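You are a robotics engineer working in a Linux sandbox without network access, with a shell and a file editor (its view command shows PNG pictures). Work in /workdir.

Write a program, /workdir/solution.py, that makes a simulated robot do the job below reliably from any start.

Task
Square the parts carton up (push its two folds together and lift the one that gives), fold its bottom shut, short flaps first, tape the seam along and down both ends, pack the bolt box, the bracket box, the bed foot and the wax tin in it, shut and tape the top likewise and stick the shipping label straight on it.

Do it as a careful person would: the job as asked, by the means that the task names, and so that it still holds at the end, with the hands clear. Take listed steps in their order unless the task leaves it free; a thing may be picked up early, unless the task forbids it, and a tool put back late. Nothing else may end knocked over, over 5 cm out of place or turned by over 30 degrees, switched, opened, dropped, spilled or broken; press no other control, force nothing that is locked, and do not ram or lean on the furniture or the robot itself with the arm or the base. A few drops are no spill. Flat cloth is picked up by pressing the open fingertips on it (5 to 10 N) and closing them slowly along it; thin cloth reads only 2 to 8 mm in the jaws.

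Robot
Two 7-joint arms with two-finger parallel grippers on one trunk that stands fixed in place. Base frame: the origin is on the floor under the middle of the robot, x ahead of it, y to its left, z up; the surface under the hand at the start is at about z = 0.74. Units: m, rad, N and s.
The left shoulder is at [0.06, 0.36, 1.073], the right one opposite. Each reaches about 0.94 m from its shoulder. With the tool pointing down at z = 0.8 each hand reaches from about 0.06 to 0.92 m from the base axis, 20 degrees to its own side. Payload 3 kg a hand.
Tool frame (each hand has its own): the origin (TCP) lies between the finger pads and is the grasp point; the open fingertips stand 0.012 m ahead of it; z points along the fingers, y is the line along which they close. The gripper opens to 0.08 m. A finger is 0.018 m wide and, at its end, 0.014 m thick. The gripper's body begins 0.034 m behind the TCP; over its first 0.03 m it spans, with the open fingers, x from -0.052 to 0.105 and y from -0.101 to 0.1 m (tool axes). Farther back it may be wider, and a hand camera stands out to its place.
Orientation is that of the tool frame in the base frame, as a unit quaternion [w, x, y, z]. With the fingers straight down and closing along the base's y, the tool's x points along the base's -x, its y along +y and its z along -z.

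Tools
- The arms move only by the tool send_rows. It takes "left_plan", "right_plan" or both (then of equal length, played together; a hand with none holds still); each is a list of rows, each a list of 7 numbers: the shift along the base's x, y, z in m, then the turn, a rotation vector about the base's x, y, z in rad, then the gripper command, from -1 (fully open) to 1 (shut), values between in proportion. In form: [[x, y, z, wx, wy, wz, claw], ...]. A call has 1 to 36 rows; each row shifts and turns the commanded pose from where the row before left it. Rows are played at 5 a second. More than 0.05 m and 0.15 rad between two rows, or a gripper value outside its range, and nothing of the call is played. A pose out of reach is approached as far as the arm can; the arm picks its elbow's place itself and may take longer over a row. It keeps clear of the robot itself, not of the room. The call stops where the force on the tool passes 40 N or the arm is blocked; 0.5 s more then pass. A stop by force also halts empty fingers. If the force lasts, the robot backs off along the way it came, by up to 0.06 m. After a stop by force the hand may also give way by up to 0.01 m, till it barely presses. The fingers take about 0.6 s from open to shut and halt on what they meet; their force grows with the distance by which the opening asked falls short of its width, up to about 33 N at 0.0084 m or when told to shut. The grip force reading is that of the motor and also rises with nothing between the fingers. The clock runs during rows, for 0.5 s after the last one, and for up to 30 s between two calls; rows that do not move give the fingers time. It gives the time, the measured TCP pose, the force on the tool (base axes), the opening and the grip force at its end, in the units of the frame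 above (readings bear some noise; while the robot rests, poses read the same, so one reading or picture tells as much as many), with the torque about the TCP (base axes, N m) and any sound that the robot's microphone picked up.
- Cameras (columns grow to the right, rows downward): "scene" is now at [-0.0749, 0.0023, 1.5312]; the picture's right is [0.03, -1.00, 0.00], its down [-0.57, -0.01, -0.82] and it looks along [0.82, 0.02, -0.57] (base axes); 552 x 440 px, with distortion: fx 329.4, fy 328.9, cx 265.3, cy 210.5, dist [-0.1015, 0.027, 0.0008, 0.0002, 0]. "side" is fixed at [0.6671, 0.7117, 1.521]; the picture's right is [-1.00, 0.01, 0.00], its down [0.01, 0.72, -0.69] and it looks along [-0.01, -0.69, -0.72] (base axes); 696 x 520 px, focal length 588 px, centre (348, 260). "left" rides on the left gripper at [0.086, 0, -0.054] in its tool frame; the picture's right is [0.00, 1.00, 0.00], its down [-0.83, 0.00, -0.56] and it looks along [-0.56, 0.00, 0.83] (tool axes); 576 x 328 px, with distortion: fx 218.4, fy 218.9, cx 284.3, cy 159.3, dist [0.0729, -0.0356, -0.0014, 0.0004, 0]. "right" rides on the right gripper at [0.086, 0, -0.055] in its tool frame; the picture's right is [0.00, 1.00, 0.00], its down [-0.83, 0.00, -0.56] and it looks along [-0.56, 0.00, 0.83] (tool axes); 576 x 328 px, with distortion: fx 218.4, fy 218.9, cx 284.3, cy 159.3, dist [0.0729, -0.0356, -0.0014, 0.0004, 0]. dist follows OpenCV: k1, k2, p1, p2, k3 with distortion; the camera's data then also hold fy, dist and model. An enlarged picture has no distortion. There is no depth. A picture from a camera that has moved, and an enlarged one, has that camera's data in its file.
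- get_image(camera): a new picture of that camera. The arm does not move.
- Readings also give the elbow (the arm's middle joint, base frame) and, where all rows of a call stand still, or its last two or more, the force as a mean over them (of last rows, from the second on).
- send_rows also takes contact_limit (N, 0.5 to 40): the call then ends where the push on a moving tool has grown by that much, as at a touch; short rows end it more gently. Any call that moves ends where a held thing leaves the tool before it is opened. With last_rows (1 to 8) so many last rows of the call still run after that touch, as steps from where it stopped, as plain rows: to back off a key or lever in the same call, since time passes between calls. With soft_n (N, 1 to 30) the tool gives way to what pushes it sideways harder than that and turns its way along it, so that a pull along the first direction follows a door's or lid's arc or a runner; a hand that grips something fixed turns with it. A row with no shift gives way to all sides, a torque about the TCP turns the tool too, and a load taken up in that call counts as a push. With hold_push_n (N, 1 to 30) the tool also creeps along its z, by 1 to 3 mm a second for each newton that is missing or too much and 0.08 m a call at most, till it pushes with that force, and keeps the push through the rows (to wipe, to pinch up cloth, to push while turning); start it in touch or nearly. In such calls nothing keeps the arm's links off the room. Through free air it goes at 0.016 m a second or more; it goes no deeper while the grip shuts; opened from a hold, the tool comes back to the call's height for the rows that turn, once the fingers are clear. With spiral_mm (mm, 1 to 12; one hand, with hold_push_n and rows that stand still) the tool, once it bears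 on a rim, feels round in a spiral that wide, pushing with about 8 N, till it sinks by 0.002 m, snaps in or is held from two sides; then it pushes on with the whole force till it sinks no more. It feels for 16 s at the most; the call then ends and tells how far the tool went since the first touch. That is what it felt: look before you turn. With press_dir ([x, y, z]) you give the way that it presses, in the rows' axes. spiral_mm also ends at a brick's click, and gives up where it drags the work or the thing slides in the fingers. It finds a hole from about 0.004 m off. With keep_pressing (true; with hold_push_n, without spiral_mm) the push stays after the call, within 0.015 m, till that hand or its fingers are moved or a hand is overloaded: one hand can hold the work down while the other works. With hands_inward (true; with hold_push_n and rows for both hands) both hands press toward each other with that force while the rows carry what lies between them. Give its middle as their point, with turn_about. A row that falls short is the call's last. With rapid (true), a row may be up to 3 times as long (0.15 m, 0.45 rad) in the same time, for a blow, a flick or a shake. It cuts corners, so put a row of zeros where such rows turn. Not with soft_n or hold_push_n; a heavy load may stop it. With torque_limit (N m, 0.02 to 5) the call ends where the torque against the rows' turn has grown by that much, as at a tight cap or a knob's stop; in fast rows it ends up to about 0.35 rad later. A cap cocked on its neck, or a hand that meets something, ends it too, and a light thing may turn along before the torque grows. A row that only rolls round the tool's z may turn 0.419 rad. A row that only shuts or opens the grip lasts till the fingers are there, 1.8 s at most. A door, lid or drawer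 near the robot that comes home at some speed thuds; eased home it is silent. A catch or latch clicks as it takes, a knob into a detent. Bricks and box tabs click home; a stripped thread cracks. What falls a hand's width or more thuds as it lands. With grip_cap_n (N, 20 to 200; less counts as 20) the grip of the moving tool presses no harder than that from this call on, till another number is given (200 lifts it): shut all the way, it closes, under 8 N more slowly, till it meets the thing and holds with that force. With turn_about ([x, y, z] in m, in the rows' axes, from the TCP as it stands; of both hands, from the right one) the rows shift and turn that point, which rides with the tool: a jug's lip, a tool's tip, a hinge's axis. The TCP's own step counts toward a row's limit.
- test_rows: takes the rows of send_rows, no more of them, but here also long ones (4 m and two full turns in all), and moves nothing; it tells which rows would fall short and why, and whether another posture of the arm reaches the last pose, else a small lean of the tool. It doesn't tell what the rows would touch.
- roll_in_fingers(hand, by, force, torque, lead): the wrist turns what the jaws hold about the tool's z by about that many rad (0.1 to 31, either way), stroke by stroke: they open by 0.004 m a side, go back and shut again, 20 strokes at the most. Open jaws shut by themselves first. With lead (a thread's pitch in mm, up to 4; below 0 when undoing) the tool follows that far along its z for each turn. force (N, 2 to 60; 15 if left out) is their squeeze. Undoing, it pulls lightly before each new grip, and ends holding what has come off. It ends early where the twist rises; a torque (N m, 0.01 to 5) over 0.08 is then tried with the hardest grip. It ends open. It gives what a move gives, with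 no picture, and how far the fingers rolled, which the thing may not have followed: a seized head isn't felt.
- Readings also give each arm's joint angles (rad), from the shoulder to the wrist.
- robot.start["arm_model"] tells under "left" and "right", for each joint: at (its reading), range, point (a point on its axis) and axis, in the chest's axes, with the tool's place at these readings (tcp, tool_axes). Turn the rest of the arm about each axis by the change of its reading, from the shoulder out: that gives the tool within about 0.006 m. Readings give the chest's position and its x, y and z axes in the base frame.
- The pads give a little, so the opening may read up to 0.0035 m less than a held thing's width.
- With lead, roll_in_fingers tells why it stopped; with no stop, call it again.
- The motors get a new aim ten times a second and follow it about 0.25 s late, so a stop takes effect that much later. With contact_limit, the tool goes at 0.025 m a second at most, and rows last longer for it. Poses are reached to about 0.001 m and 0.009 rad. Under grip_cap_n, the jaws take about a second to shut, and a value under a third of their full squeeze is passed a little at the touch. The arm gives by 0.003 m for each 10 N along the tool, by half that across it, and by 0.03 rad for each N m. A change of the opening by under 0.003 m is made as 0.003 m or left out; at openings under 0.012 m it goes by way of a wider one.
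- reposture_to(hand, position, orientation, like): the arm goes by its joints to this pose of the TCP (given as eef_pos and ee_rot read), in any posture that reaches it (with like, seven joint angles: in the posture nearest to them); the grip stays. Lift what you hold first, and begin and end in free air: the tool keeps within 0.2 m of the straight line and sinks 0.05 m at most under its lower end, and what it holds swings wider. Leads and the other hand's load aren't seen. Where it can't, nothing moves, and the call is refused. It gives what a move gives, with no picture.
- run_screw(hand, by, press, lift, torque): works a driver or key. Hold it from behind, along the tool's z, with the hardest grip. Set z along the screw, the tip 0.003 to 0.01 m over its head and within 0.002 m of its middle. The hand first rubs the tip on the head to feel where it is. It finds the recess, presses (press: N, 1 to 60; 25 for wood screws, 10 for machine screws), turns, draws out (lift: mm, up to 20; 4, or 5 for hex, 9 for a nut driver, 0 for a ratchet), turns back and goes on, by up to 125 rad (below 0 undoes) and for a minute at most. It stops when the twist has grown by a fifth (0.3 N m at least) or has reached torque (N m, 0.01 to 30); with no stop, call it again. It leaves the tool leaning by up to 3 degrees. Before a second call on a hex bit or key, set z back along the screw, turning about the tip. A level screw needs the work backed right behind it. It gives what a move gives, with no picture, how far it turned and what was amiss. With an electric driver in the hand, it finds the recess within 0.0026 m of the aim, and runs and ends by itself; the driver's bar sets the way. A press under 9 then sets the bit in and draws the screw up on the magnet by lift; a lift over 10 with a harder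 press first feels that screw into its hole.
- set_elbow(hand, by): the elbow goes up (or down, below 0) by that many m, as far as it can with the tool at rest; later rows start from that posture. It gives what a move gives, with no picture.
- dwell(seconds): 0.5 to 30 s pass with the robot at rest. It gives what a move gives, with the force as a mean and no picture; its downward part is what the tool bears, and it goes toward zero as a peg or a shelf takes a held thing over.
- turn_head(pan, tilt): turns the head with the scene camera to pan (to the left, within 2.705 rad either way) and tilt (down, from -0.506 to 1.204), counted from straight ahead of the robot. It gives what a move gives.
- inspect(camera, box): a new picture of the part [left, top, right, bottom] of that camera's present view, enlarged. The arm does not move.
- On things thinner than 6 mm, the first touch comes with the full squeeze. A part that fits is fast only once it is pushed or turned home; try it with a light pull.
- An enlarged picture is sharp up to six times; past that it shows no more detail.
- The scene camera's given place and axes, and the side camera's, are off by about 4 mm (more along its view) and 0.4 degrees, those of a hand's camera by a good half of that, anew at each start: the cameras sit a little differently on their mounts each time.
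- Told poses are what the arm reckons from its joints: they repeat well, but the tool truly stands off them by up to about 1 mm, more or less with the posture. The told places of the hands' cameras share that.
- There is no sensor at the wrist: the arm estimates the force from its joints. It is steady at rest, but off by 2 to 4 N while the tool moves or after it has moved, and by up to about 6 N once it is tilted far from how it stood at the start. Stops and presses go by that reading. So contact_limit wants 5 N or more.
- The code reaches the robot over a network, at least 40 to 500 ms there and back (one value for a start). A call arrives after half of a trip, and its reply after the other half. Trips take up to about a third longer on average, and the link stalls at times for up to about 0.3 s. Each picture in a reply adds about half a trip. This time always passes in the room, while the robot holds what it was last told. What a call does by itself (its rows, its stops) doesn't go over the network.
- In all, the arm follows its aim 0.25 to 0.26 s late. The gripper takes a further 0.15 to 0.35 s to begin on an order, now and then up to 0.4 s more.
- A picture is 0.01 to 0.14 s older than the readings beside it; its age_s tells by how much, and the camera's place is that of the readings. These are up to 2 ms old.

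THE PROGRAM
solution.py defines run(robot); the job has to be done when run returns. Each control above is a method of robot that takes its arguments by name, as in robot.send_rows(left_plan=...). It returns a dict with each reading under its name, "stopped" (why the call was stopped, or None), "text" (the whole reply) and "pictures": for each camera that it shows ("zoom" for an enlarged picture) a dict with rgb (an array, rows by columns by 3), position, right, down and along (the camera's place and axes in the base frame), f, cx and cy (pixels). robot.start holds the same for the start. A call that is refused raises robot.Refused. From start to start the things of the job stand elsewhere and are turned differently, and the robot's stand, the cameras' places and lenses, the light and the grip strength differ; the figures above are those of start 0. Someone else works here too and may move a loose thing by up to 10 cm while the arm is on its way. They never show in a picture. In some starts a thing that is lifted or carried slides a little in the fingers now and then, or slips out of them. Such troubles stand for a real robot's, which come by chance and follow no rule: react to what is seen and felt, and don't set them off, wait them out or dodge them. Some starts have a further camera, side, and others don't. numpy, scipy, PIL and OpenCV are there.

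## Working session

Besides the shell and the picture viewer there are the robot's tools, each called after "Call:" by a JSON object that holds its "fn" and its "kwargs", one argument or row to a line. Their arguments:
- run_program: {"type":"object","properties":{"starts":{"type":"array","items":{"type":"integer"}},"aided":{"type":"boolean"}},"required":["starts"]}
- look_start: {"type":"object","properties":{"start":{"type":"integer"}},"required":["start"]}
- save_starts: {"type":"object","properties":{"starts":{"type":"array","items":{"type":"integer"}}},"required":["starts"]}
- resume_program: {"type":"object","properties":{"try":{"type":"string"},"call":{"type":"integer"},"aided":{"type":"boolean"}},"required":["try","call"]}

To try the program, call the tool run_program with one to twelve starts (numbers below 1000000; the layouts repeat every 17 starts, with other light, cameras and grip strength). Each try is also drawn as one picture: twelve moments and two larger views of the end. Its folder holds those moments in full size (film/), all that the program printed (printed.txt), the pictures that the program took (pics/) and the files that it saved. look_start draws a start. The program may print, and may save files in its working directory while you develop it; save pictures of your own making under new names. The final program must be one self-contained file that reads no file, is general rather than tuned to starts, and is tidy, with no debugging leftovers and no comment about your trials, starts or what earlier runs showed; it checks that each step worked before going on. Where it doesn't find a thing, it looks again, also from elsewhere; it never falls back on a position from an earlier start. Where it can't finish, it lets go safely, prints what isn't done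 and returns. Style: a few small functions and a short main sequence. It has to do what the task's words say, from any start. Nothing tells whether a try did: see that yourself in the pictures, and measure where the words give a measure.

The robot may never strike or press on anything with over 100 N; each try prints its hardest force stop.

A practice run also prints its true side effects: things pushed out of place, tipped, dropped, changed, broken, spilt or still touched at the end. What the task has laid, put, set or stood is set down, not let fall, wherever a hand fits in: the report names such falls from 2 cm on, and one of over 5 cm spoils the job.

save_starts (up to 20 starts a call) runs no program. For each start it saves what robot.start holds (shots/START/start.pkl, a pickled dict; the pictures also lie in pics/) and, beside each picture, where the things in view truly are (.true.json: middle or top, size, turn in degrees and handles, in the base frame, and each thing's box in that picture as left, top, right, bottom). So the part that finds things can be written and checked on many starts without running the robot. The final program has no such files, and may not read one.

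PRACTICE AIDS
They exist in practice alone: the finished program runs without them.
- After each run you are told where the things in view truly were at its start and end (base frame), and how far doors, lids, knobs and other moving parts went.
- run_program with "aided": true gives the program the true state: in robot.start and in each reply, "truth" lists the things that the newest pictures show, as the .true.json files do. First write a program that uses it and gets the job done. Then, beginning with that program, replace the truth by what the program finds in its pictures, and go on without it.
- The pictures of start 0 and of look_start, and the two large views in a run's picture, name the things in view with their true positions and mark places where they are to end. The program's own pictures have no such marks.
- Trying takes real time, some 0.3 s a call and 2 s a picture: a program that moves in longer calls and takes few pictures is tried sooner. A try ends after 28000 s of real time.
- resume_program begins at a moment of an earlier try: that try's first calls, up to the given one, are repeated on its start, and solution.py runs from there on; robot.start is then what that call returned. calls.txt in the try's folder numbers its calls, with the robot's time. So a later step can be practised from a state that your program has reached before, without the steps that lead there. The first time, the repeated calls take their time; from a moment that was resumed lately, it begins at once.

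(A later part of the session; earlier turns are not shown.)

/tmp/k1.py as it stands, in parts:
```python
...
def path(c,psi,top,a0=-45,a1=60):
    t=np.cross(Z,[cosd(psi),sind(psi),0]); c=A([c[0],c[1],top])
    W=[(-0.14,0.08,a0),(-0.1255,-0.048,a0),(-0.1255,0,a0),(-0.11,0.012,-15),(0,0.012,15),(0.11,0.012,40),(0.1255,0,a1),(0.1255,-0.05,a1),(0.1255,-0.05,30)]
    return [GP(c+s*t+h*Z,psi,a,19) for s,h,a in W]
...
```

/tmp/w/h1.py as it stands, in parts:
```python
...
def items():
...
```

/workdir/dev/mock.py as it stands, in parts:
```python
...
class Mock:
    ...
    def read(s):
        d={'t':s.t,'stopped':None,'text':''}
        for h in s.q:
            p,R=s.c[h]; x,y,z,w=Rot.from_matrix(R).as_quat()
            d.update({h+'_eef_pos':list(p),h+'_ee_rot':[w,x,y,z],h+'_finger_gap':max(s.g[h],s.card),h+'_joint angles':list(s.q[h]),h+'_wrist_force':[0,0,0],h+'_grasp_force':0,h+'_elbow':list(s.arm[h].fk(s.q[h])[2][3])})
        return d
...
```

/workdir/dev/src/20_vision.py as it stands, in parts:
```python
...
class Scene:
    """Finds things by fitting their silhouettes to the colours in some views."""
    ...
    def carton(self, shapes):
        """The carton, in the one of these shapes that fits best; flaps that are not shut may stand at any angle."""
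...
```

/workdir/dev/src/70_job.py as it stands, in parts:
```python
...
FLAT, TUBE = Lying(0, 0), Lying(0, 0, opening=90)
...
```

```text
truly, at the start (base frame, m): parts carton middle [0.728, 0.211, 0.742], turned -93.0 degrees; bolt box middle [0.681, 0.524, 0.756], turned -153.0 degrees; parts carton inside top [0.684, 0.213, 0.818], turned -93.0 degrees; bracket box middle [0.785, -0.376, 0.757], turned -153.0 degrees; bed foot middle [0.783, 0.569, 0.758], turned -162.0 degrees; wax tin middle [0.656, -0.324, 0.752], turned 166.0 degrees; shipping label middle [0.856, 0.43, 0.815], turned -90.0 degrees; red tape gun middle [0.764, -0.171, 0.769], turned 10.0 degrees; parts carton right bottom flap middle [0.633, 0.031, 0.744], turned to -0.0 degrees (shut 90.0, open 0.0); parts carton right wall middle [0.717, 0.026, 0.744], turned to 2.0 degrees (shut 90.0, open 0.0); parts carton back bottom flap middle [0.631, 0.066, 0.751], turned to 0.0 degrees (shut 90.0, open 0.0); parts carton back wall middle [0.72, 0.061, 0.751], turned to 178.0 degrees (shut 90.0, open 0.0); parts carton back top flap middle [0.808, 0.056, 0.751], turned to 0.0 degrees (shut 90.0, open 0.0); parts carton left bottom flap middle [0.646, 0.251, 0.748], turned to 0.0 degrees (shut 90.0, open 0.0); parts carton front bottom flap middle [0.64, 0.216, 0.742], turned to 0.0 degrees (shut 90.0, open 0.0); parts carton left wall middle [0.73, 0.246, 0.748], turned to 2.0 degrees (shut 90.0, open 0.0)
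truly, at the end (base frame, m): parts carton middle [0.587, 0.013, 0.792], turned 137.0 degrees; bolt box middle [0.654, 0.092, 0.759], turned -133.0 degrees; parts carton inside top [0.639, 0.069, 0.748], turned 137.0 degrees; bracket box middle [0.656, 0.096, 0.792], turned -131.0 degrees; bed foot middle [0.602, 0.037, 0.761], turned 143.0 degrees; wax tin middle [0.602, 0.038, 0.792], turned 123.0 degrees; shipping label middle [0.616, 0.04, 0.845], turned -132.0 degrees; parts carton right top flap middle [0.584, 0.123, 0.835], turned to 95.7 degrees (shut 90.0, open 0.0); parts carton back top flap middle [0.661, 0.102, 0.843], turned to 90.3 degrees (shut 90.0, open 0.0); parts carton front top flap middle [0.613, 0.041, 0.843], turned to 90.3 degrees (shut 90.0, open 0.0); parts carton right wall middle [0.555, 0.148, 0.792], turned to 87.4 degrees (shut 90.0, open 0.0); parts carton left top flap middle [0.69, 0.02, 0.839], turned to 90.0 degrees (shut 90.0, open 0.0)
truly, parts that move: parts carton right bottom flap turns from 90 (shut) to 0 (open) degrees: -0 at the start, -0 to 172 on the way, 94.8 at the end; parts carton right wall turns from 90 (shut) to 0 (open) degrees: 2 at the start, 2 to 87.4 on the way, 87.4 at the end; parts carton back bottom flap turns from 90 (shut) to 0 (open) degrees: 0 at the start, -2.4 to 90.5 on the way, 90 at the end; parts carton back wall turns from 90 (shut) to 0 (open) degrees: 178 at the start, 45 to 178 on the way, 92.6 at the end; parts carton back top flap turns from 90 (shut) to 0 (open) degrees: 0 at the start, -113.8 to 90.5 on the way, 90.3 at the end; parts carton left bottom flap turns from 90 (shut) to 0 (open) degrees: 0 at the start, 0 to 151.1 on the way, 89.7 at the end; parts carton front bottom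 flap turns from 90 (shut) to 0 (open) degrees: 0 at the start, -1.5 to 90.4 on the way, 90 at the end; parts carton left wall turns from 90 (shut) to 0 (open) degrees: 2 at the start, 2 to 135.1 on the way, 87.4 at the end
The carton is packed, taped and labelled.

start 211: the program ran to its end; ended at 716 s after 341 calls; force stops 0; side effects: none; picture: runs/065_start211/film.png
truly, at the start (base frame, m): parts carton middle [0.657, 0.13, 0.742], turned -72.0 degrees; bolt box middle [0.698, 0.413, 0.756], turned -99.0 degrees; parts carton inside top [0.614, 0.116, 0.818], turned -72.0 degrees; bracket box middle [0.811, -0.325, 0.757], turned 24.0 degrees; bed foot middle [0.905, 0.266, 0.758], turned 133.0 degrees; wax tin middle [0.669, -0.32, 0.752], turned 17.0 degrees; shipping label middle [0.931, 0.38, 0.815], turned -92.0 degrees; parts carton right bottom flap middle [0.632, -0.073, 0.744], turned to -0.0 degrees (shut 90.0, open 0.0); parts carton back bottom flap middle [0.618, -0.04, 0.751], turned to 0.0 degrees (shut 90.0, open 0.0); parts carton left wall middle [0.646, 0.163, 0.748], turned to 2.0 degrees (shut 90.0, open 0.0); parts carton left bottom flap middle [0.565, 0.137, 0.748], turned to 0.0 degrees (shut 90.0, open 0.0); parts carton left top flap middle [0.727, 0.189, 0.748], turned to 0.0 degrees (shut 90.0, open 0.0); parts carton front bottom flap middle [0.572, 0.103, 0.742], turned to 0.0 degrees (shut 90.0, open 0.0); parts carton back wall middle [0.702, -0.013, 0.751], turned to 178.0 degrees (shut 90.0, open 0.0); parts carton front top flap middle [0.741, 0.156, 0.742], turned to 0.0 degrees (shut 90.0, open 0.0); red tape gun middle [0.764, -0.171, 0.769], turned 10.0 degrees
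truly, at the end (base frame, m): parts carton middle [0.583, 0.013, 0.792], turned 135.0 degrees; bolt box middle [0.652, 0.089, 0.759], turned 46.0 degrees; parts carton inside top [0.637, 0.067, 0.748], turned 135.0 degrees; bracket box middle [0.656, 0.095, 0.792], turned 46.0 degrees; bed foot middle [0.602, 0.034, 0.761], turned 16.0 degrees; wax tin middle [0.602, 0.037, 0.792], turned -27.0 degrees; shipping label middle [0.616, 0.036, 0.845], turned -133.0 degrees; parts carton right top flap middle [0.583, 0.122, 0.836], turned to 94.1 degrees (shut 90.0, open 0.0); parts carton back top flap middle [0.66, 0.099, 0.843], turned to 90.2 degrees (shut 90.0, open 0.0); parts carton front top flap middle [0.61, 0.04, 0.843], turned to 90.3 degrees (shut 90.0, open 0.0); parts carton right wall middle [0.555, 0.148, 0.792], turned to 87.6 degrees (shut 90.0, open 0.0); parts carton left top flap middle [0.686, 0.017, 0.839], turned to 90.0 degrees (shut 90.0, open 0.0)
truly, parts that move: parts carton right bottom flap turns from 90 (shut) to 0 (open) degrees: -0 at the start, -0 to 172 on the way, 94.1 at the end; parts carton back bottom flap turns from 90 (shut) to 0 (open) degrees: 0 at the start, -2.3 to 90.5 on the way, 90 at the end; parts carton left wall turns from 90 (shut) to 0 (open) degrees: 2 at the start, 2 to 135.1 on the way, 87.6 at the end; parts carton left bottom flap turns from 90 (shut) to 0 (open) degrees: 0 at the start, 0 to 152.4 on the way, 89.7 at the end; parts carton left top flap turns from 90 (shut) to 0 (open) degrees: 0 at the start, -76.7 to 156 on the way, 90 at the end; parts carton front bottom flap turns from 90 (shut) to 0 (open) degrees: 0 at the start, -1.4 to 90.4 on the way, 90 at the end; parts carton back wall turns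 from 90 (shut) to 0 (open) degrees: 178 at the start, 45 to 178 on the way, 92.4 at the end; parts carton front top flap turns from 90 (shut) to 0 (open) degrees: 0 at the start, -113.5 to 90.4 on the way, 90.3 at the end
The carton is packed, taped and labelled.

start 212: the program ran to its end; ended at 2571 s after 1202 calls; force stops 2, the hardest at 40 N; side effects: none; picture: runs/065_start212/film.png
truly, at the start (base frame, m): parts carton middle [0.679, 0.177, 0.742], turned -75.0 degrees; bolt box middle [0.865, 0.285, 0.756], turned 134.0 degrees; parts carton inside top [0.636, 0.166, 0.818], turned -75.0 degrees; bracket box middle [0.849, -0.395, 0.757], turned -141.0 degrees; bed foot middle [0.603, 0.403, 0.758], turned 99.0 degrees; wax tin middle [0.626, -0.375, 0.752], turned -24.0 degrees; shipping label middle [0.842, 0.443, 0.815], turned -110.0 degrees; parts carton back bottom flap middle [0.633, 0.01, 0.751], turned to 0.0 degrees (shut 90.0, open 0.0); parts carton back wall middle [0.719, 0.033, 0.751], turned to 178.0 degrees (shut 90.0, open 0.0); red tape gun middle [0.764, -0.221, 0.769], turned 10.0 degrees; parts carton left bottom flap middle [0.588, 0.189, 0.748], turned to 0.0 degrees (shut 90.0, open 0.0); parts carton left wall middle [0.67, 0.211, 0.748], turned to 2.0 degrees (shut 90.0, open 0.0); parts carton front bottom flap middle [0.594, 0.154, 0.742], turned to 0.0 degrees (shut 90.0, open 0.0); parts carton left top flap middle [0.752, 0.233, 0.748], turned to 0.0 degrees (shut 90.0, open 0.0); parts carton back top flap middle [0.804, 0.056, 0.751], turned to 0.0 degrees (shut 90.0, open 0.0); parts carton front top flap middle [0.765, 0.201, 0.742], turned to 0.0 degrees (shut 90.0, open 0.0)
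truly, at the end (base frame, m): parts carton middle [0.609, -0.022, 0.792], turned 136.0 degrees; bolt box middle [0.67, 0.053, 0.759], turned -133.0 degrees; parts carton inside top [0.662, 0.033, 0.748], turned 136.0 degrees; bracket box middle [0.68, 0.06, 0.792], turned -133.0 degrees; bed foot middle [0.623, 0.002, 0.761], turned 100.0 degrees; wax tin middle [0.624, 0.004, 0.792], turned -68.0 degrees; shipping label middle [0.846, 0.443, 0.815], turned -111.0 degrees; parts carton front top flap middle [0.635, 0.005, 0.843], turned to 90.3 degrees (shut 90.0, open 0.0); parts carton right top flap middle [0.607, 0.088, 0.835], turned to 96.0 degrees (shut 90.0, open 0.0); parts carton left top flap middle [0.712, -0.017, 0.839], turned to 90.0 degrees (shut 90.0, open 0.0); parts carton back top flap middle [0.684, 0.066, 0.845], turned to 87.6 degrees (shut 90.0, open 0.0); parts carton right wall middle [0.579, 0.113, 0.792], turned to 87.5 degrees (shut 90.0, open 0.0)
truly, parts that move: parts carton back bottom flap turns from 90 (shut) to 0 (open) degrees: 0 at the start, -2.2 to 90.4 on the way, 90 at the end; parts carton back wall turns from 90 (shut) to 0 (open) degrees: 178 at the start, 45 to 178 on the way, 92.5 at the end; parts carton left bottom flap turns from 90 (shut) to 0 (open) degrees: 0 at the start, 0 to 161.3 on the way, 89.7 at the end; parts carton left wall turns from 90 (shut) to 0 (open) degrees: 2 at the start, 2 to 135.1 on the way, 87.5 at the end; parts carton front bottom flap turns from 90 (shut) to 0 (open) degrees: 0 at the start, -1.5 to 90.5 on the way, 90 at the end; parts carton left top flap turns from 90 (shut) to 0 (open) degrees: 0 at the start, -76.5 to 156 on the way, 90 at the end; parts carton back top flap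 turns from 90 (shut) to 0 (open) degrees: 0 at the start, -116.3 to 90.5 on the way, 87.6 at the end; parts carton front top flap turns from 90 (shut) to 0 (open) degrees: 0 at the start, -114.1 to 90.4 on the way, 90.3 at the end
Stopped: it found no way there; nothing moved. Not done: stick the label on

start 213: the program ran to its end; ended at 810 s after 356 calls; force stops 0; side effects: none; picture: runs/065_start213/film.png
truly, at the start (base frame, m): parts carton middle [0.693, 0.081, 0.742], turned -89.0 degrees; bolt box middle [0.655, 0.387, 0.756], turned 45.0 degrees; parts carton inside top [0.649, 0.08, 0.818], turned -89.0 degrees; bracket box middle [0.797, -0.498, 0.757], turned -118.0 degrees; bed foot middle [0.691, 0.24, 0.758], turned -91.0 degrees; wax tin middle [0.644, -0.488, 0.752], turned -151.0 degrees; shipping label middle [0.886, 0.2, 0.815], turned -89.0 degrees; parts carton right bottom flap middle [0.612, -0.106, 0.744], turned to -0.0 degrees (shut 90.0, open 0.0); parts carton back bottom flap middle [0.608, -0.071, 0.751], turned to 0.0 degrees (shut 90.0, open 0.0); red tape gun middle [0.764, -0.321, 0.769], turned 10.0 degrees; parts carton back wall middle [0.697, -0.069, 0.751], turned to 178.0 degrees (shut 90.0, open 0.0); parts carton left bottom flap middle [0.607, 0.114, 0.748], turned to 0.0 degrees (shut 90.0, open 0.0); parts carton back top flap middle [0.785, -0.067, 0.751], turned to 0.0 degrees (shut 90.0, open 0.0); parts carton front bottom flap middle [0.604, 0.079, 0.742], turned to 0.0 degrees (shut 90.0, open 0.0); parts carton left wall middle [0.692, 0.116, 0.748], turned to 2.0 degrees (shut 90.0, open 0.0)
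truly, at the end (base frame, m): parts carton middle [0.604, -0.015, 0.792], turned 135.0 degrees; bolt box middle [0.676, 0.065, 0.759], turned 46.0 degrees; parts carton inside top [0.658, 0.039, 0.748], turned 135.0 degrees; bracket box middle [0.681, 0.067, 0.792], turned -134.0 degrees; bed foot middle [0.621, 0.007, 0.761], turned -124.0 degrees; wax tin middle [0.623, 0.009, 0.792], turned -165.0 degrees; shipping label middle [0.635, 0.008, 0.845], turned -134.0 degrees; parts carton right top flap middle [0.604, 0.094, 0.836], turned to 95.2 degrees (shut 90.0, open 0.0); parts carton front top flap middle [0.631, 0.012, 0.843], turned to 90.3 degrees (shut 90.0, open 0.0); parts carton back top flap middle [0.681, 0.071, 0.843], turned to 90.3 degrees (shut 90.0, open 0.0); parts carton left top flap middle [0.708, -0.011, 0.838], turned to 91.3 degrees (shut 90.0, open 0.0); parts carton right wall middle [0.577, 0.12, 0.792], turned to 87.8 degrees (shut 90.0, open 0.0)
truly, parts that move: parts carton right bottom flap turns from 90 (shut) to 0 (open) degrees: -0 at the start, -0 to 170.4 on the way, 93.6 at the end; parts carton back bottom flap turns from 90 (shut) to 0 (open) degrees: 0 at the start, -2.3 to 90.5 on the way, 90 at the end; parts carton back wall turns from 90 (shut) to 0 (open) degrees: 178 at the start, 45 to 178 on the way, 92.2 at the end; parts carton left bottom flap turns from 90 (shut) to 0 (open) degrees: 0 at the start, 0 to 156.7 on the way, 89.7 at the end; parts carton back top flap turns from 90 (shut) to 0 (open) degrees: 0 at the start, -115.1 to 90.5 on the way, 90.3 at the end; parts carton front bottom flap turns from 90 (shut) to 0 (open) degrees: 0 at the start, -1.4 to 90.4 on the way, 90 at the end; parts carton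 left wall turns from 90 (shut) to 0 (open) degrees: 2 at the start, 2 to 135.1 on the way, 87.8 at the end; parts carton left top flap turns from 90 (shut) to 0 (open) degrees: 0 at the start, -77.7 to 158.8 on the way, 91.3 at the end
The carton is packed, taped and labelled.

start 214: the program ran to its end; ended at 918 s after 367 calls; force stops 0; side effects: none; picture: runs/065_start214/film.png
truly, at the start (base frame, m): parts carton middle [0.715, 0.195, 0.742], turned -90.0 degrees; bolt box middle [0.601, 0.412, 0.756], turned -167.0 degrees; parts carton inside top [0.67, 0.195, 0.818], turned -90.0 degrees; bracket box middle [0.824, -0.357, 0.757], turned -27.0 degrees; bed foot middle [0.941, 0.259, 0.758], turned 156.0 degrees; wax tin middle [0.671, -0.371, 0.752], turned 0.0 degrees; shipping label middle [0.856, 0.43, 0.815], turned -90.0 degrees; parts carton right bottom flap middle [0.63, 0.01, 0.744], turned to -0.0 degrees (shut 90.0, open 0.0); parts carton back bottom flap middle [0.626, 0.045, 0.751], turned to 0.0 degrees (shut 90.0, open 0.0); parts carton left bottom flap middle [0.63, 0.23, 0.748], turned to 0.0 degrees (shut 90.0, open 0.0); parts carton front bottom flap middle [0.626, 0.195, 0.742], turned to 0.0 degrees (shut 90.0, open 0.0); parts carton left wall middle [0.715, 0.23, 0.748], turned to 2.0 degrees (shut 90.0, open 0.0); parts carton right wall middle [0.715, 0.01, 0.744], turned to 2.0 degrees (shut 90.0, open 0.0); parts carton back wall middle [0.715, 0.045, 0.751], turned to 178.0 degrees (shut 90.0, open 0.0); red tape gun middle [0.764, -0.171, 0.769], turned 10.0 degrees; parts carton left top flap middle [0.8, 0.23, 0.748], turned to 0.0 degrees (shut 90.0, open 0.0)
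truly, at the end (base frame, m): parts carton middle [0.58, 0.018, 0.792], turned 134.0 degrees; bolt box middle [0.653, 0.094, 0.759], turned 45.0 degrees; parts carton inside top [0.635, 0.072, 0.748], turned 134.0 degrees; bracket box middle [0.652, 0.097, 0.792], turned 45.0 degrees; bed foot middle [0.598, 0.04, 0.761], turned 65.0 degrees; wax tin middle [0.599, 0.04, 0.792], turned -1.0 degrees; shipping label middle [0.611, 0.044, 0.845], turned -134.0 degrees; parts carton right top flap middle [0.582, 0.128, 0.836], turned to 95.3 degrees (shut 90.0, open 0.0); parts carton back top flap middle [0.659, 0.103, 0.843], turned to 90.3 degrees (shut 90.0, open 0.0); parts carton front top flap middle [0.607, 0.045, 0.843], turned to 90.3 degrees (shut 90.0, open 0.0); parts carton left top flap middle [0.684, 0.02, 0.839], turned to 90.2 degrees (shut 90.0, open 0.0); parts carton right wall middle [0.555, 0.154, 0.792], turned to 87.8 degrees (shut 90.0, open 0.0)
truly, parts that move: parts carton right bottom flap turns from 90 (shut) to 0 (open) degrees: -0 at the start, -0 to 172 on the way, 95.4 at the end; parts carton back bottom flap turns from 90 (shut) to 0 (open) degrees: 0 at the start, -2.3 to 90.6 on the way, 90 at the end; parts carton left bottom flap turns from 90 (shut) to 0 (open) degrees: 0 at the start, 0 to 155.1 on the way, 89.7 at the end; parts carton front bottom flap turns from 90 (shut) to 0 (open) degrees: 0 at the start, -1.5 to 90.4 on the way, 90 at the end; parts carton left wall turns from 90 (shut) to 0 (open) degrees: 2 at the start, 2 to 135.1 on the way, 87.8 at the end; parts carton right wall turns from 90 (shut) to 0 (open) degrees: 2 at the start, 2 to 135.1 on the way, 87.8 at the end; parts carton back wall turns from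 90 (shut) to 0 (open) degrees: 178 at the start, 45 to 178 on the way, 92.2 at the end; parts carton left top flap turns from 90 (shut) to 0 (open) degrees: 0 at the start, -77 to 156.6 on the way, 90.2 at the end
The carton is packed, taped and labelled.

start 215: the program ran to its end; ended at 811 s after 400 calls; force stops 0; side effects: none; picture: runs/065_start215/film.png
truly, at the start (base frame, m): parts carton middle [0.699, -0.121, 0.743], turned -113.0 degrees; bolt box middle [0.747, 0.271, 0.756], turned 21.0 degrees; parts carton inside top [0.657, -0.105, 0.82], turned -113.0 degrees; bracket box middle [0.755, -0.56, 0.757], turned -68.0 degrees; bed foot middle [0.858, 0.355, 0.758], turned 97.0 degrees; wax tin middle [0.632, -0.541, 0.752], turned -118.0 degrees; shipping label middle [0.886, 0.173, 0.815], turned -95.0 degrees; parts carton back bottom flap middle [0.559, -0.226, 0.751], turned to 0.0 degrees (shut 90.0, open 0.0); parts carton back wall middle [0.641, -0.26, 0.751], turned to 178.0 degrees (shut 90.0, open 0.0); parts carton back top flap middle [0.723, -0.294, 0.752], turned to 0.0 degrees (shut 90.0, open 0.0); parts carton front bottom flap middle [0.617, -0.087, 0.743], turned to 0.0 degrees (shut 90.0, open 0.0); parts carton left bottom flap middle [0.634, -0.056, 0.75], turned to 0.0 degrees (shut 90.0, open 0.0); parts carton left wall middle [0.712, -0.089, 0.75], turned to 2.0 degrees (shut 90.0, open 0.0); red tape gun middle [0.764, -0.371, 0.769], turned 10.0 degrees; parts carton front top flap middle [0.781, -0.156, 0.744], turned to 0.0 degrees (shut 90.0, open 0.0); parts carton left top flap middle [0.791, -0.122, 0.751], turned to 0.0 degrees (shut 90.0, open 0.0)
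truly, at the end (base frame, m): parts carton middle [0.607, -0.009, 0.792], turned 136.0 degrees; bolt box middle [0.676, 0.076, 0.759], turned -133.0 degrees; parts carton inside top [0.66, 0.047, 0.748], turned 136.0 degrees; bracket box middle [0.681, 0.077, 0.792], turned -135.0 degrees; bed foot middle [0.624, 0.018, 0.761], turned -96.0 degrees; shipping label middle [0.639, 0.018, 0.845], turned -133.0 degrees; parts carton right top flap middle [0.605, 0.101, 0.837], turned to 93.1 degrees (shut 90.0, open 0.0); parts carton front top flap middle [0.633, 0.019, 0.843], turned to 90.3 degrees (shut 90.0, open 0.0); parts carton back top flap middle [0.682, 0.079, 0.843], turned to 90.2 degrees (shut 90.0, open 0.0); parts carton left top flap middle [0.71, -0.003, 0.839], turned to 90.0 degrees (shut 90.0, open 0.0); parts carton right wall middle [0.577, 0.126, 0.792], turned to 87.5 degrees (shut 90.0, open 0.0)
truly, parts that move: parts carton back bottom flap turns from 90 (shut) to 0 (open) degrees: 0 at the start, -2.3 to 90.5 on the way, 90 at the end; parts carton back wall turns from 90 (shut) to 0 (open) degrees: 178 at the start, 45 to 178 on the way, 92.5 at the end; parts carton back top flap turns from 90 (shut) to 0 (open) degrees: 0 at the start, -114.4 to 90.4 on the way, 90.2 at the end; parts carton front bottom flap turns from 90 (shut) to 0 (open) degrees: 0 at the start, -1.4 to 90.4 on the way, 90 at the end; parts carton left bottom flap turns from 90 (shut) to 0 (open) degrees: 0 at the start, -0.4 to 154.1 on the way, 89.7 at the end; parts carton left wall turns from 90 (shut) to 0 (open) degrees: 2 at the start, 2 to 135.1 on the way, 87.5 at the end; parts carton front top flap turns from 90 (shut) to 0 (open) degrees: 0 at the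 start, -114.4 to 90.4 on the way, 90.3 at the end; parts carton left top flap turns from 90 (shut) to 0 (open) degrees: 0 at the start, -77.8 to 158.3 on the way, 90 at the end
The carton is packed, taped and labelled.
```

View /workdir/runs/065_start205/film.png

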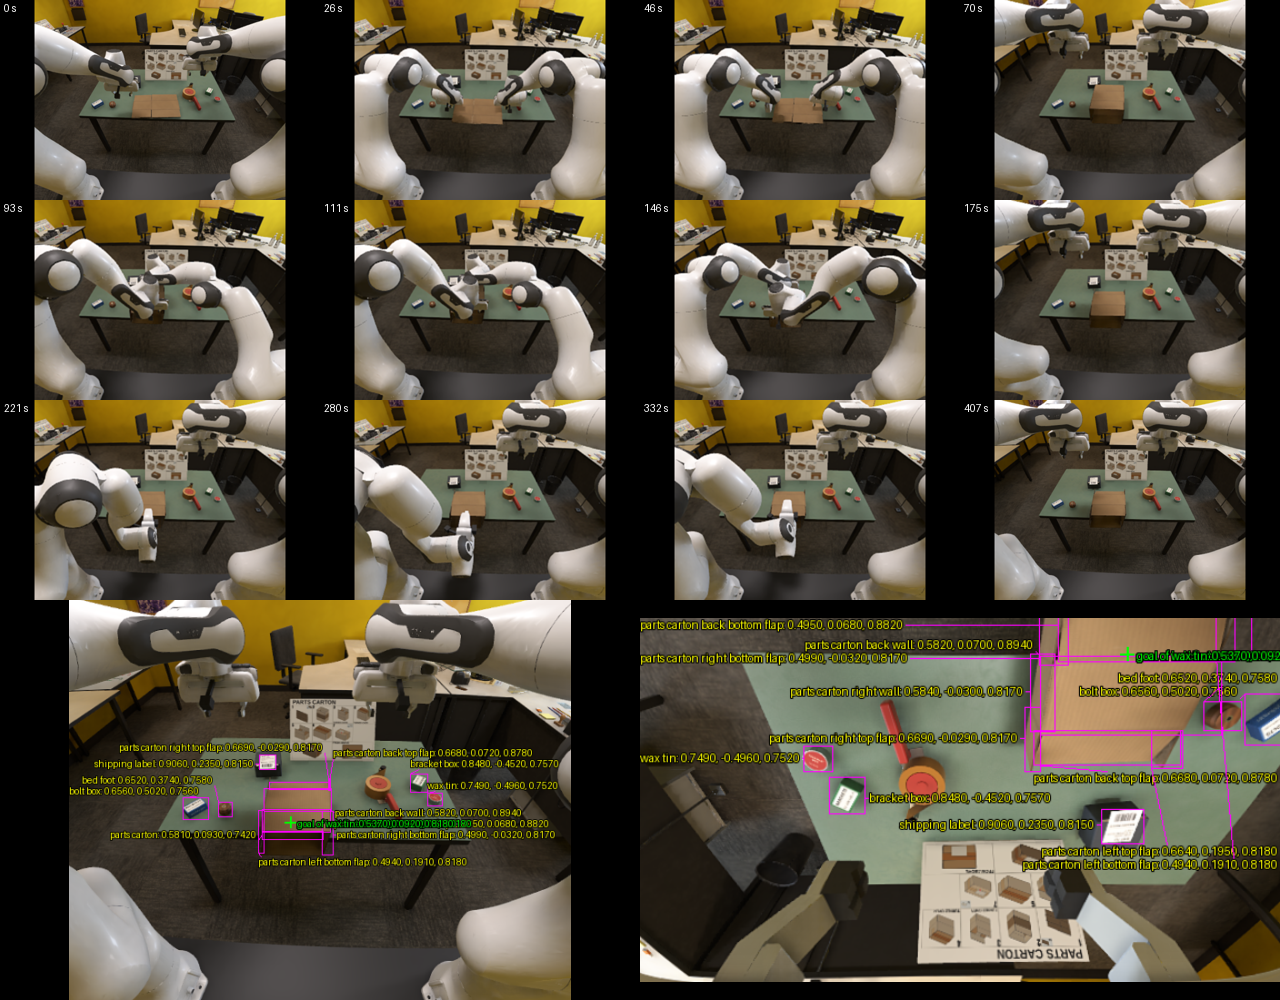

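```bash
cd /workdir/runs; head -c 1200 065_start205/calls.txt; echo; sed -n 20,75p 065_start205/calls.txt | cut -c1-130; ls 065_start205/pics | head -20; ls 065_start205/pics | wc -l
```

```text
1 2.8 s send_rows
2 3.2 s get_image
3 3.8 s get_image
4 8.0 s send_rows
5 8.4 s get_image
6 9.0 s get_image
7 12.5 s send_rows
8 14.6 s send_rows
9 15.9 s send_rows
10 19.6 s send_rows
11 20.0 s get_image
12 20.6 s get_image
13 26.3 s send_rows
14 33.0 s send_rows
15 36.5 s send_rows
16 40.0 s send_rows
17 40.5 s get_image
18 41.1 s get_image
19 45.5 s send_rows
20 47.4 s send_rows
21 50.8 s send_rows
22 54.1 s send_rows
23 55.4 s send_rows
24 57.7 s send_rows
25 60.5 s send_rows
26 63.5 s dwell
27 66.8 s send_rows
28 70.5 s send_rows
29 70.9 s get_image
30 71.5 s get_image
31 76.5 s send_rows
32 78.2 s send_rows
33 79.7 s send_rows
34 82.1 s send_rows
35 84.0 s send_rows
36 87.5 s send_rows
37 87.9 s get_image
38 88.5 s get_image
39 92.9 s send_rows
40 93.3 s get_image
41 93.9 s get_image
42 96.0 s send_rows
43 97.9 s send_rows
44 99.6 s send_rows
45 101.5 s send_rows
46 104.5 s send_rows
47 105.0 s get_image
48 105.6 s get_image
49 110.7 s send_rows
50 111.1 s get_image
51 111.7 s get_image
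52 113.8 s send_rows
53 115.8 s send_rows
54 118.2 s send_rows
55 120.1 s send_rows
56 123.0 s send_rows
57 123.4 s get_image
58 124.1 s get_image
59 128.4 s send_rows
60 128.8 s get_image
61 
20 47.4 s send_rows
21 50.8 s send_rows
22 54.1 s send_rows
23 55.4 s send_rows
24 57.7 s send_rows
25 60.5 s send_rows
26 63.5 s dwell
27 66.8 s send_rows
28 70.5 s send_rows
29 70.9 s get_image
30 71.5 s get_image
31 76.5 s send_rows
32 78.2 s send_rows
33 79.7 s send_rows
34 82.1 s send_rows
35 84.0 s send_rows
36 87.5 s send_rows
37 87.9 s get_image
38 88.5 s get_image
39 92.9 s send_rows
40 93.3 s get_image
41 93.9 s get_image
42 96.0 s send_rows
43 97.9 s send_rows
44 99.6 s send_rows
45 101.5 s send_rows
46 104.5 s send_rows
47 105.0 s get_image
48 105.6 s get_image
49 110.7 s send_rows
50 111.1 s get_image
51 111.7 s get_image
52 113.8 s send_rows
53 115.8 s send_rows
54 118.2 s send_rows
55 120.1 s send_rows
56 123.0 s send_rows
57 123.4 s get_image
58 124.1 s get_image
59 128.4 s send_rows
60 128.8 s get_image
61 129.4 s get_image
62 131.4 s send_rows
63 133.3 s send_rows
64 135.1 s send_rows
65 136.9 s send_rows
66 140.1 s send_rows
67 140.4 s get_image
68 141.1 s get_image
69 146.0 s send_rows
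70 146.4 s get_image
71 147.0 s get_image
72 149.1 s send_rows
73 151.0 s send_rows
74 152.7 s send_rows
75 154.6 s send_rows
000_left.json
000_left.png
000_right.json
000_right.png
000_scene.json
000_scene.png
000_side.json
000_side.png
002_left.json
002_left.png
003_right.json
003_right.png
006_left.json
006_left.png
007_right.json
007_right.png
013_left.json
013_left.png
015_right.json
015_right.png
112
```

```bash
cd /workdir/runs; ls 065_start205/pics/*.png | xargs -n1 basename | tr '\n' ' '; cat 065_start205/pics/002_left.json | tr -d ' \n'; cat > /tmp/w/lp.py <<'E'
import glob,json,numpy as np,cv2,os,pickle
exec(''.join(open(f).read() for f in sorted(glob.glob('/workdir/dev/src/[1-8]*.py'))))
cv2.setNumThreads(1)
np.set_printoptions(precision=3,suppress=True,linewidth=200)
def load(f):
    j=json.load(open(f[:-4]+'.json')); j['rgb']=cv2.imread(f)[:,:,::-1].copy(); return j
def pics(run):
    return [f for f in sorted(glob.glob('/workdir/runs/%s/pics/*.png'%run),key=lambda f:int(os.path.basename(f).split('_')[0])) if not os.path.basename(f).startswith('000')]
def fmt(p): return p and ' '.join('%s%.3f' % (k[:1], v) if k in ('x', 'y') else '%s%.0f' % (k[:2], v) if k != 'rim' else 'UP' if v < 0.88 else 'DN' for k, v in vars(p).items())
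E
```

```text
000_left.png 000_right.png 000_scene.png 000_side.png 002_left.png 003_right.png 006_left.png 007_right.png 013_left.png 015_right.png 023_left.png 024_right.png 040_left.png 041_right.png 051_left.png 052_right.png 055_left.png 056_right.png 064_left.png 065_right.png 068_left.png 069_right.png 076_left.png 077_right.png 080_left.png 081_right.png 088_left.png 089_right.png 092_left.png 093_right.png 100_left.png 101_right.png 110_left.png 111_right.png 119_left.png 120_right.png 131_left.png 132_right.png 143_left.png 144_right.png 146_left.png 147_right.png 154_left.png 155_right.png 165_left.png 166_right.png 177_left.png 178_right.png 188_left.png 189_right.png 199_left.png 200_right.png 210_left.png 211_right.png 222_left.png 223_right.png {"position":[0.4942,0.2603,1.2633],"right":[-0.0005,1.0,-0.0002],"down":[0.8276,0.0005,0.5613],"along":[0.5613,0.0002,-0.8276],"f":218.4,"cx":284.3,"cy":159.3,"fy":218.9,"dist":[0.0729,-0.0356,-0.0014,0.0004,0],"model":"radial","age_s":0.024}
```

```bash
cd /workdir/runs; cat > /tmp/w/a1.py <<'E'
exec(open('/tmp/w/lp.py').read())
P=pics('065_start205')
for k in range(0,32,2):
    a,b=load(P[k]),load(P[k+1]); sc=Scene([a,b])
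    print(os.path.basename(P[k]),np.round(a['position'],2),'|',fmt(sc.carton([FLAT])),'|',fmt(sc.carton([TUBE])),'|',fmt(sc.carton([FLAT,TUBE])))
im=[cv2.imread(P[k]) for k in (10,11,12,13)]
cv2.imwrite('/tmp/m.png',np.vstack([np.hstack(im[:2]),np.hstack(im[2:])]))
E
python3 /tmp/w/a1.py
```

```text
002_left.png [0.49 0.26 1.26] | x0.669 y0.023 ya94 op-2 | x0.602 y-0.037 ya2 op88 | x0.669 y0.023 ya94 op-2
006_left.png [0.53 0.15 0.91] | x0.670 y0.027 ya93 op0 | x0.633 y0.016 ya75 op90 | x0.670 y0.027 ya93 op0
013_left.png [0.49 0.26 1.26] | x0.620 y0.005 ya90 op-3 | x0.560 y-0.048 ya0 op90 | x0.620 y0.005 ya90 op-3
023_left.png [0.49 0.26 1.26] | x0.618 y0.004 ya90 op0 | x0.562 y-0.048 ya0 op90 | x0.618 y0.004 ya90 op0
040_left.png [0.49 0.26 1.26] | x0.601 y0.078 ya179 op54 | x0.612 y0.077 ya90 op84 | x0.601 y0.078 ya179 op54
051_left.png [0.49 0.26 1.26] | x0.602 y0.078 ya180 op54 | x0.612 y0.077 ya90 op84 | x0.602 y0.078 ya180 op54
055_left.png [0.41 0.05 0.91] | None | None | None
064_left.png [0.49 0.26 1.26] | x0.602 y0.077 ya180 op54 | x0.612 y0.076 ya90 op84 | x0.602 y0.077 ya180 op54
068_left.png [0.41 0.05 0.91] | None | None | None
076_left.png [0.49 0.26 1.26] | x0.604 y0.077 ya180 op54 | x0.615 y0.076 ya89 op84 | x0.604 y0.077 ya180 op54
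080_left.png [0.41 0.05 0.91] | None | None | None
088_left.png [0.49 0.26 1.26] | x0.605 y0.077 ya0 op54 | x0.616 y0.077 ya89 op83 | x0.605 y0.077 ya0 op54
092_left.png [0.61 0.11 0.91] | x0.506 y0.137 ya6 op0 | None | x0.506 y0.137 ya6 op0
100_left.png [0.49 0.26 1.26] | x0.542 y0.080 ya0 op50 | x0.557 y0.078 ya91 op80 | x0.542 y0.080 ya0 op50
110_left.png [0.49 0.26 1.26] | x0.539 y0.077 ya0 op51 | x0.555 y0.075 ya92 op80 | x0.539 y0.077 ya0 op51
119_left.png [0.49 0.26 1.26] | x0.539 y0.079 ya180 op49 | x0.557 y0.079 ya90 op78 | x0.557 y0.079 ya90 op78
```

View /tmp/m.png

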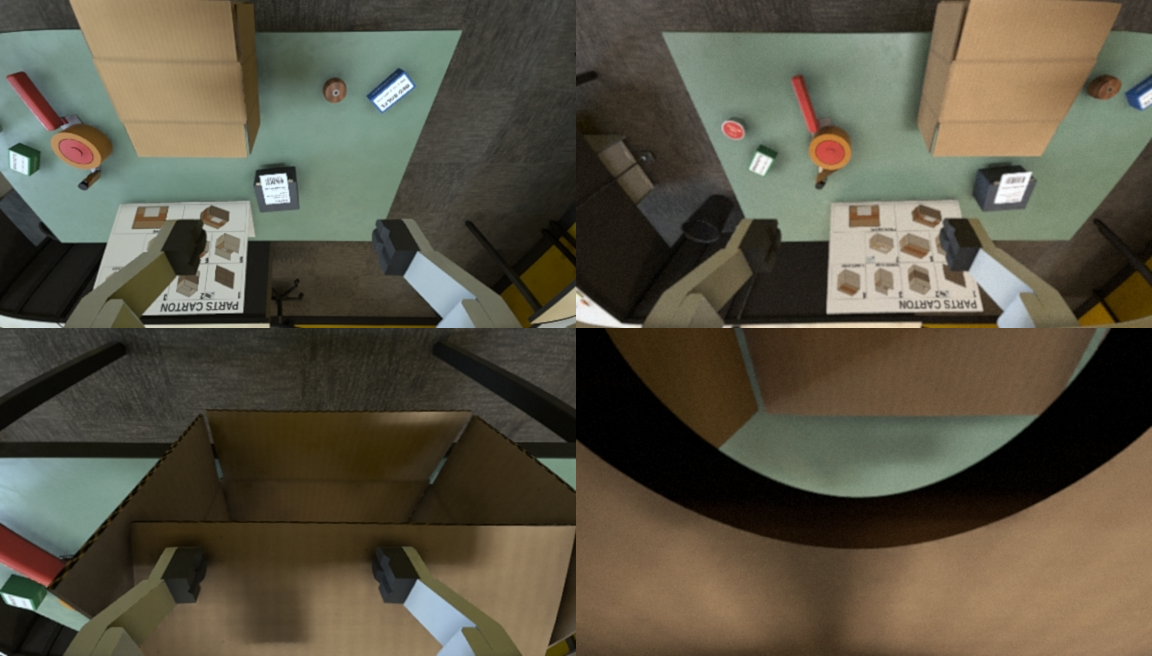

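View /workdir/runs/065_start206/film.png

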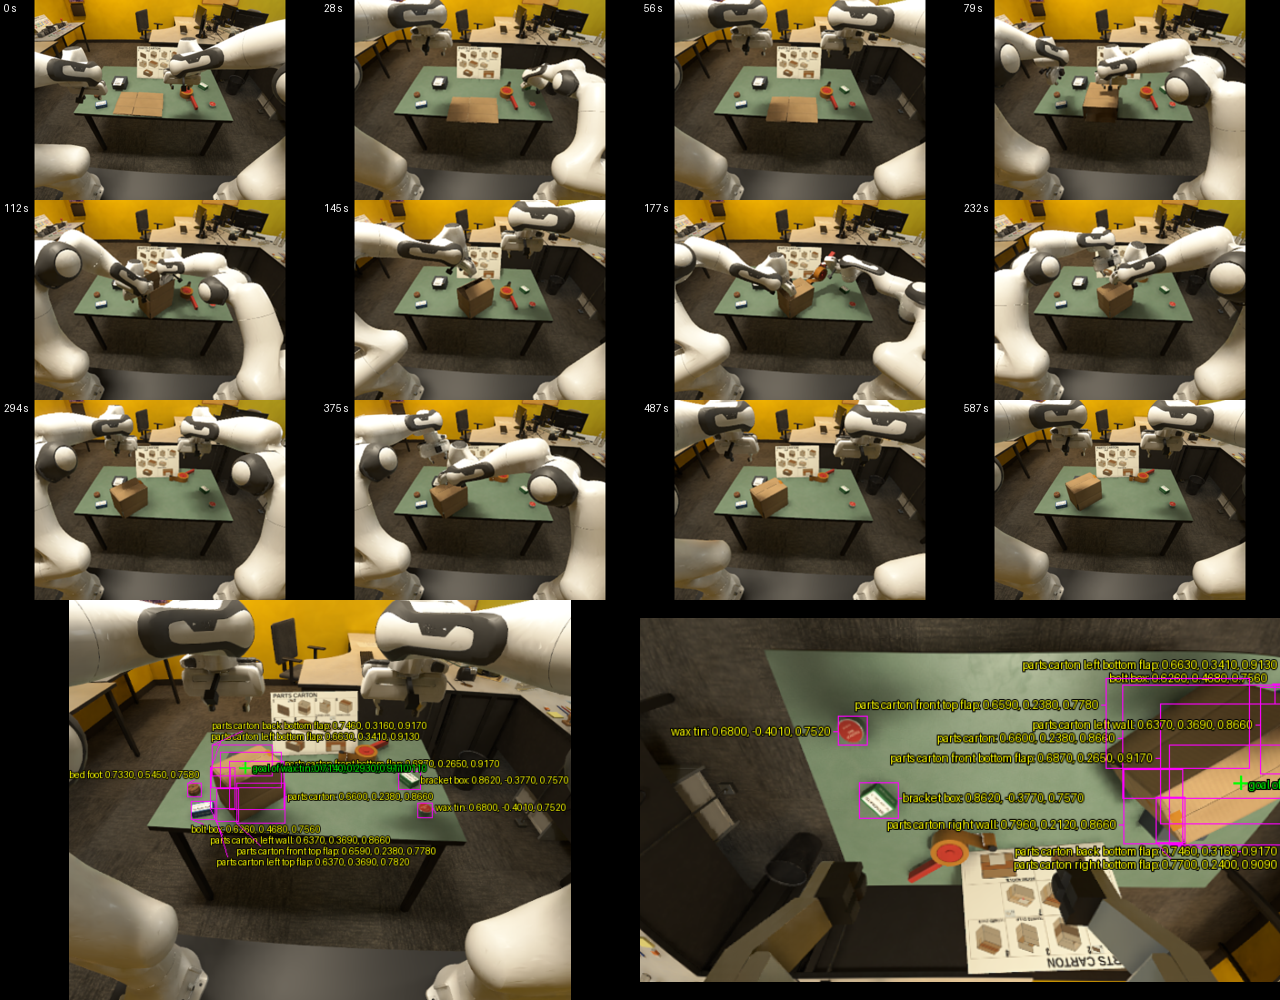

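```bash
cd /workdir/runs; awk '{printf "%s:%s ", $1, substr($4,1,3); if ($4!="send_rows" && $4!="get_image") printf "[%s] ", $2}' 065_start206/calls.txt | cut -c400-; echo; ls 065_start206/pics/*.png | xargs -n1 basename | tr '\n' ' ' | sed 's/.png//g;s/ight//g;s/eft//g'
```

```text
:dwe [115.0] 58:sen 59:sen 60:get 61:get 62:sen 63:sen 64:dwe [132.3] 65:sen 66:sen 67:get 68:get 69:rep [145.1] 70:sen 71:sen 72:sen 73:sen 74:rep [154.0] 75:sen 76:get 77:sen 78:sen 79:dwe [160.6] 80:get 81:sen 82:dwe [168.1] 83:get 84:sen 85:dwe [173.0] 86:get 87:sen 88:sen 89:sen 90:sen 91:set [181.1] 92:sen 93:sen 94:sen 95:sen 96:sen 97:sen 98:sen 99:sen 100:rep [200.6] 101:rep [203.9] 102:get 103:get 104:sen 105:get 106:get 107:sen 108:get 109:get 110:sen 111:get 112:get 113:sen 114:sen 115:sen 116:sen 117:sen 118:sen 119:sen 120:sen 121:get 122:get 123:sen 124:get 125:get 126:sen 127:get 128:get 129:sen 130:sen 131:sen 132:sen 133:sen 134:sen 135:sen 136:sen 137:get 138:get 139:sen 140:get 141:get 142:sen 143:get 144:get 145:sen 146:get 147:get 148:sen 149:sen 150:sen 151:sen 152:sen 153:sen 154:sen 155:sen 156:rep [337.0] 157:get 158:get 159:sen 160:get 161:get 162:sen 163:get 164:get 165:sen 166:get 167:get 168:sen 169:sen 170:sen 171:sen 172:sen 173:sen 174:sen 175:sen 176:get 177:get 178:sen 179:get 180:get 181:sen 182:get 183:get 184:sen 185:sen 186:sen 187:sen 188:sen 189:sen 190:sen 191:sen 192:get 193:get 194:sen 195:get 196:get 197:sen 198:get 199:get 200:sen 201:sen 202:sen 203:sen 204:sen 205:sen 206:sen 207:sen 208:get 209:get 210:sen 211:get 212:get 213:sen 214:get 215:get 216:sen 217:get 218:get 219:sen 220:get 221:get 222:sen 223:sen 224:sen 225:sen 226:sen 227:sen 228:sen 229:sen 230:get 231:get 232:sen 233:get 234:get 235:sen 236:get 237:get 238:sen 239:get 240:get 241:sen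 242:get 243:get 244:sen 245:sen 246:sen 247:sen 248:sen 249:sen 250:sen 251:sen 252:sen 253:sen 254:sen 255:sen 256:sen 

000_l 000_r 000_scene 000_side 002_l 003_r 006_l 007_r 013_l 014_r 017_r 020_r 030_l 032_r 039_l 040_r 055_l 056_r 068_l 069_r 077_l 078_r 086_l 087_r 097_r 101_r 105_r 108_r 127_l 128_r 130_l 131_r 134_l 135_r 137_l 138_r 149_l 150_r 152_l 153_r 156_l 157_r 167_l 168_r 171_l 172_r 174_l 175_r 177_l 178_r 190_l 191_r 193_l 194_r 196_l 197_r 200_l 201_r 211_l 212_r 214_l 215_r 217_l 218_r 228_l 229_r 231_l 232_r 235_l 236_r 246_l 247_r 249_l 250_r 252_l 253_r 255_l 256_r 259_l 260_r 270_l 271_r 273_l 274_r 276_l 277_r 279_l 280_r 283_l 284_r 
```

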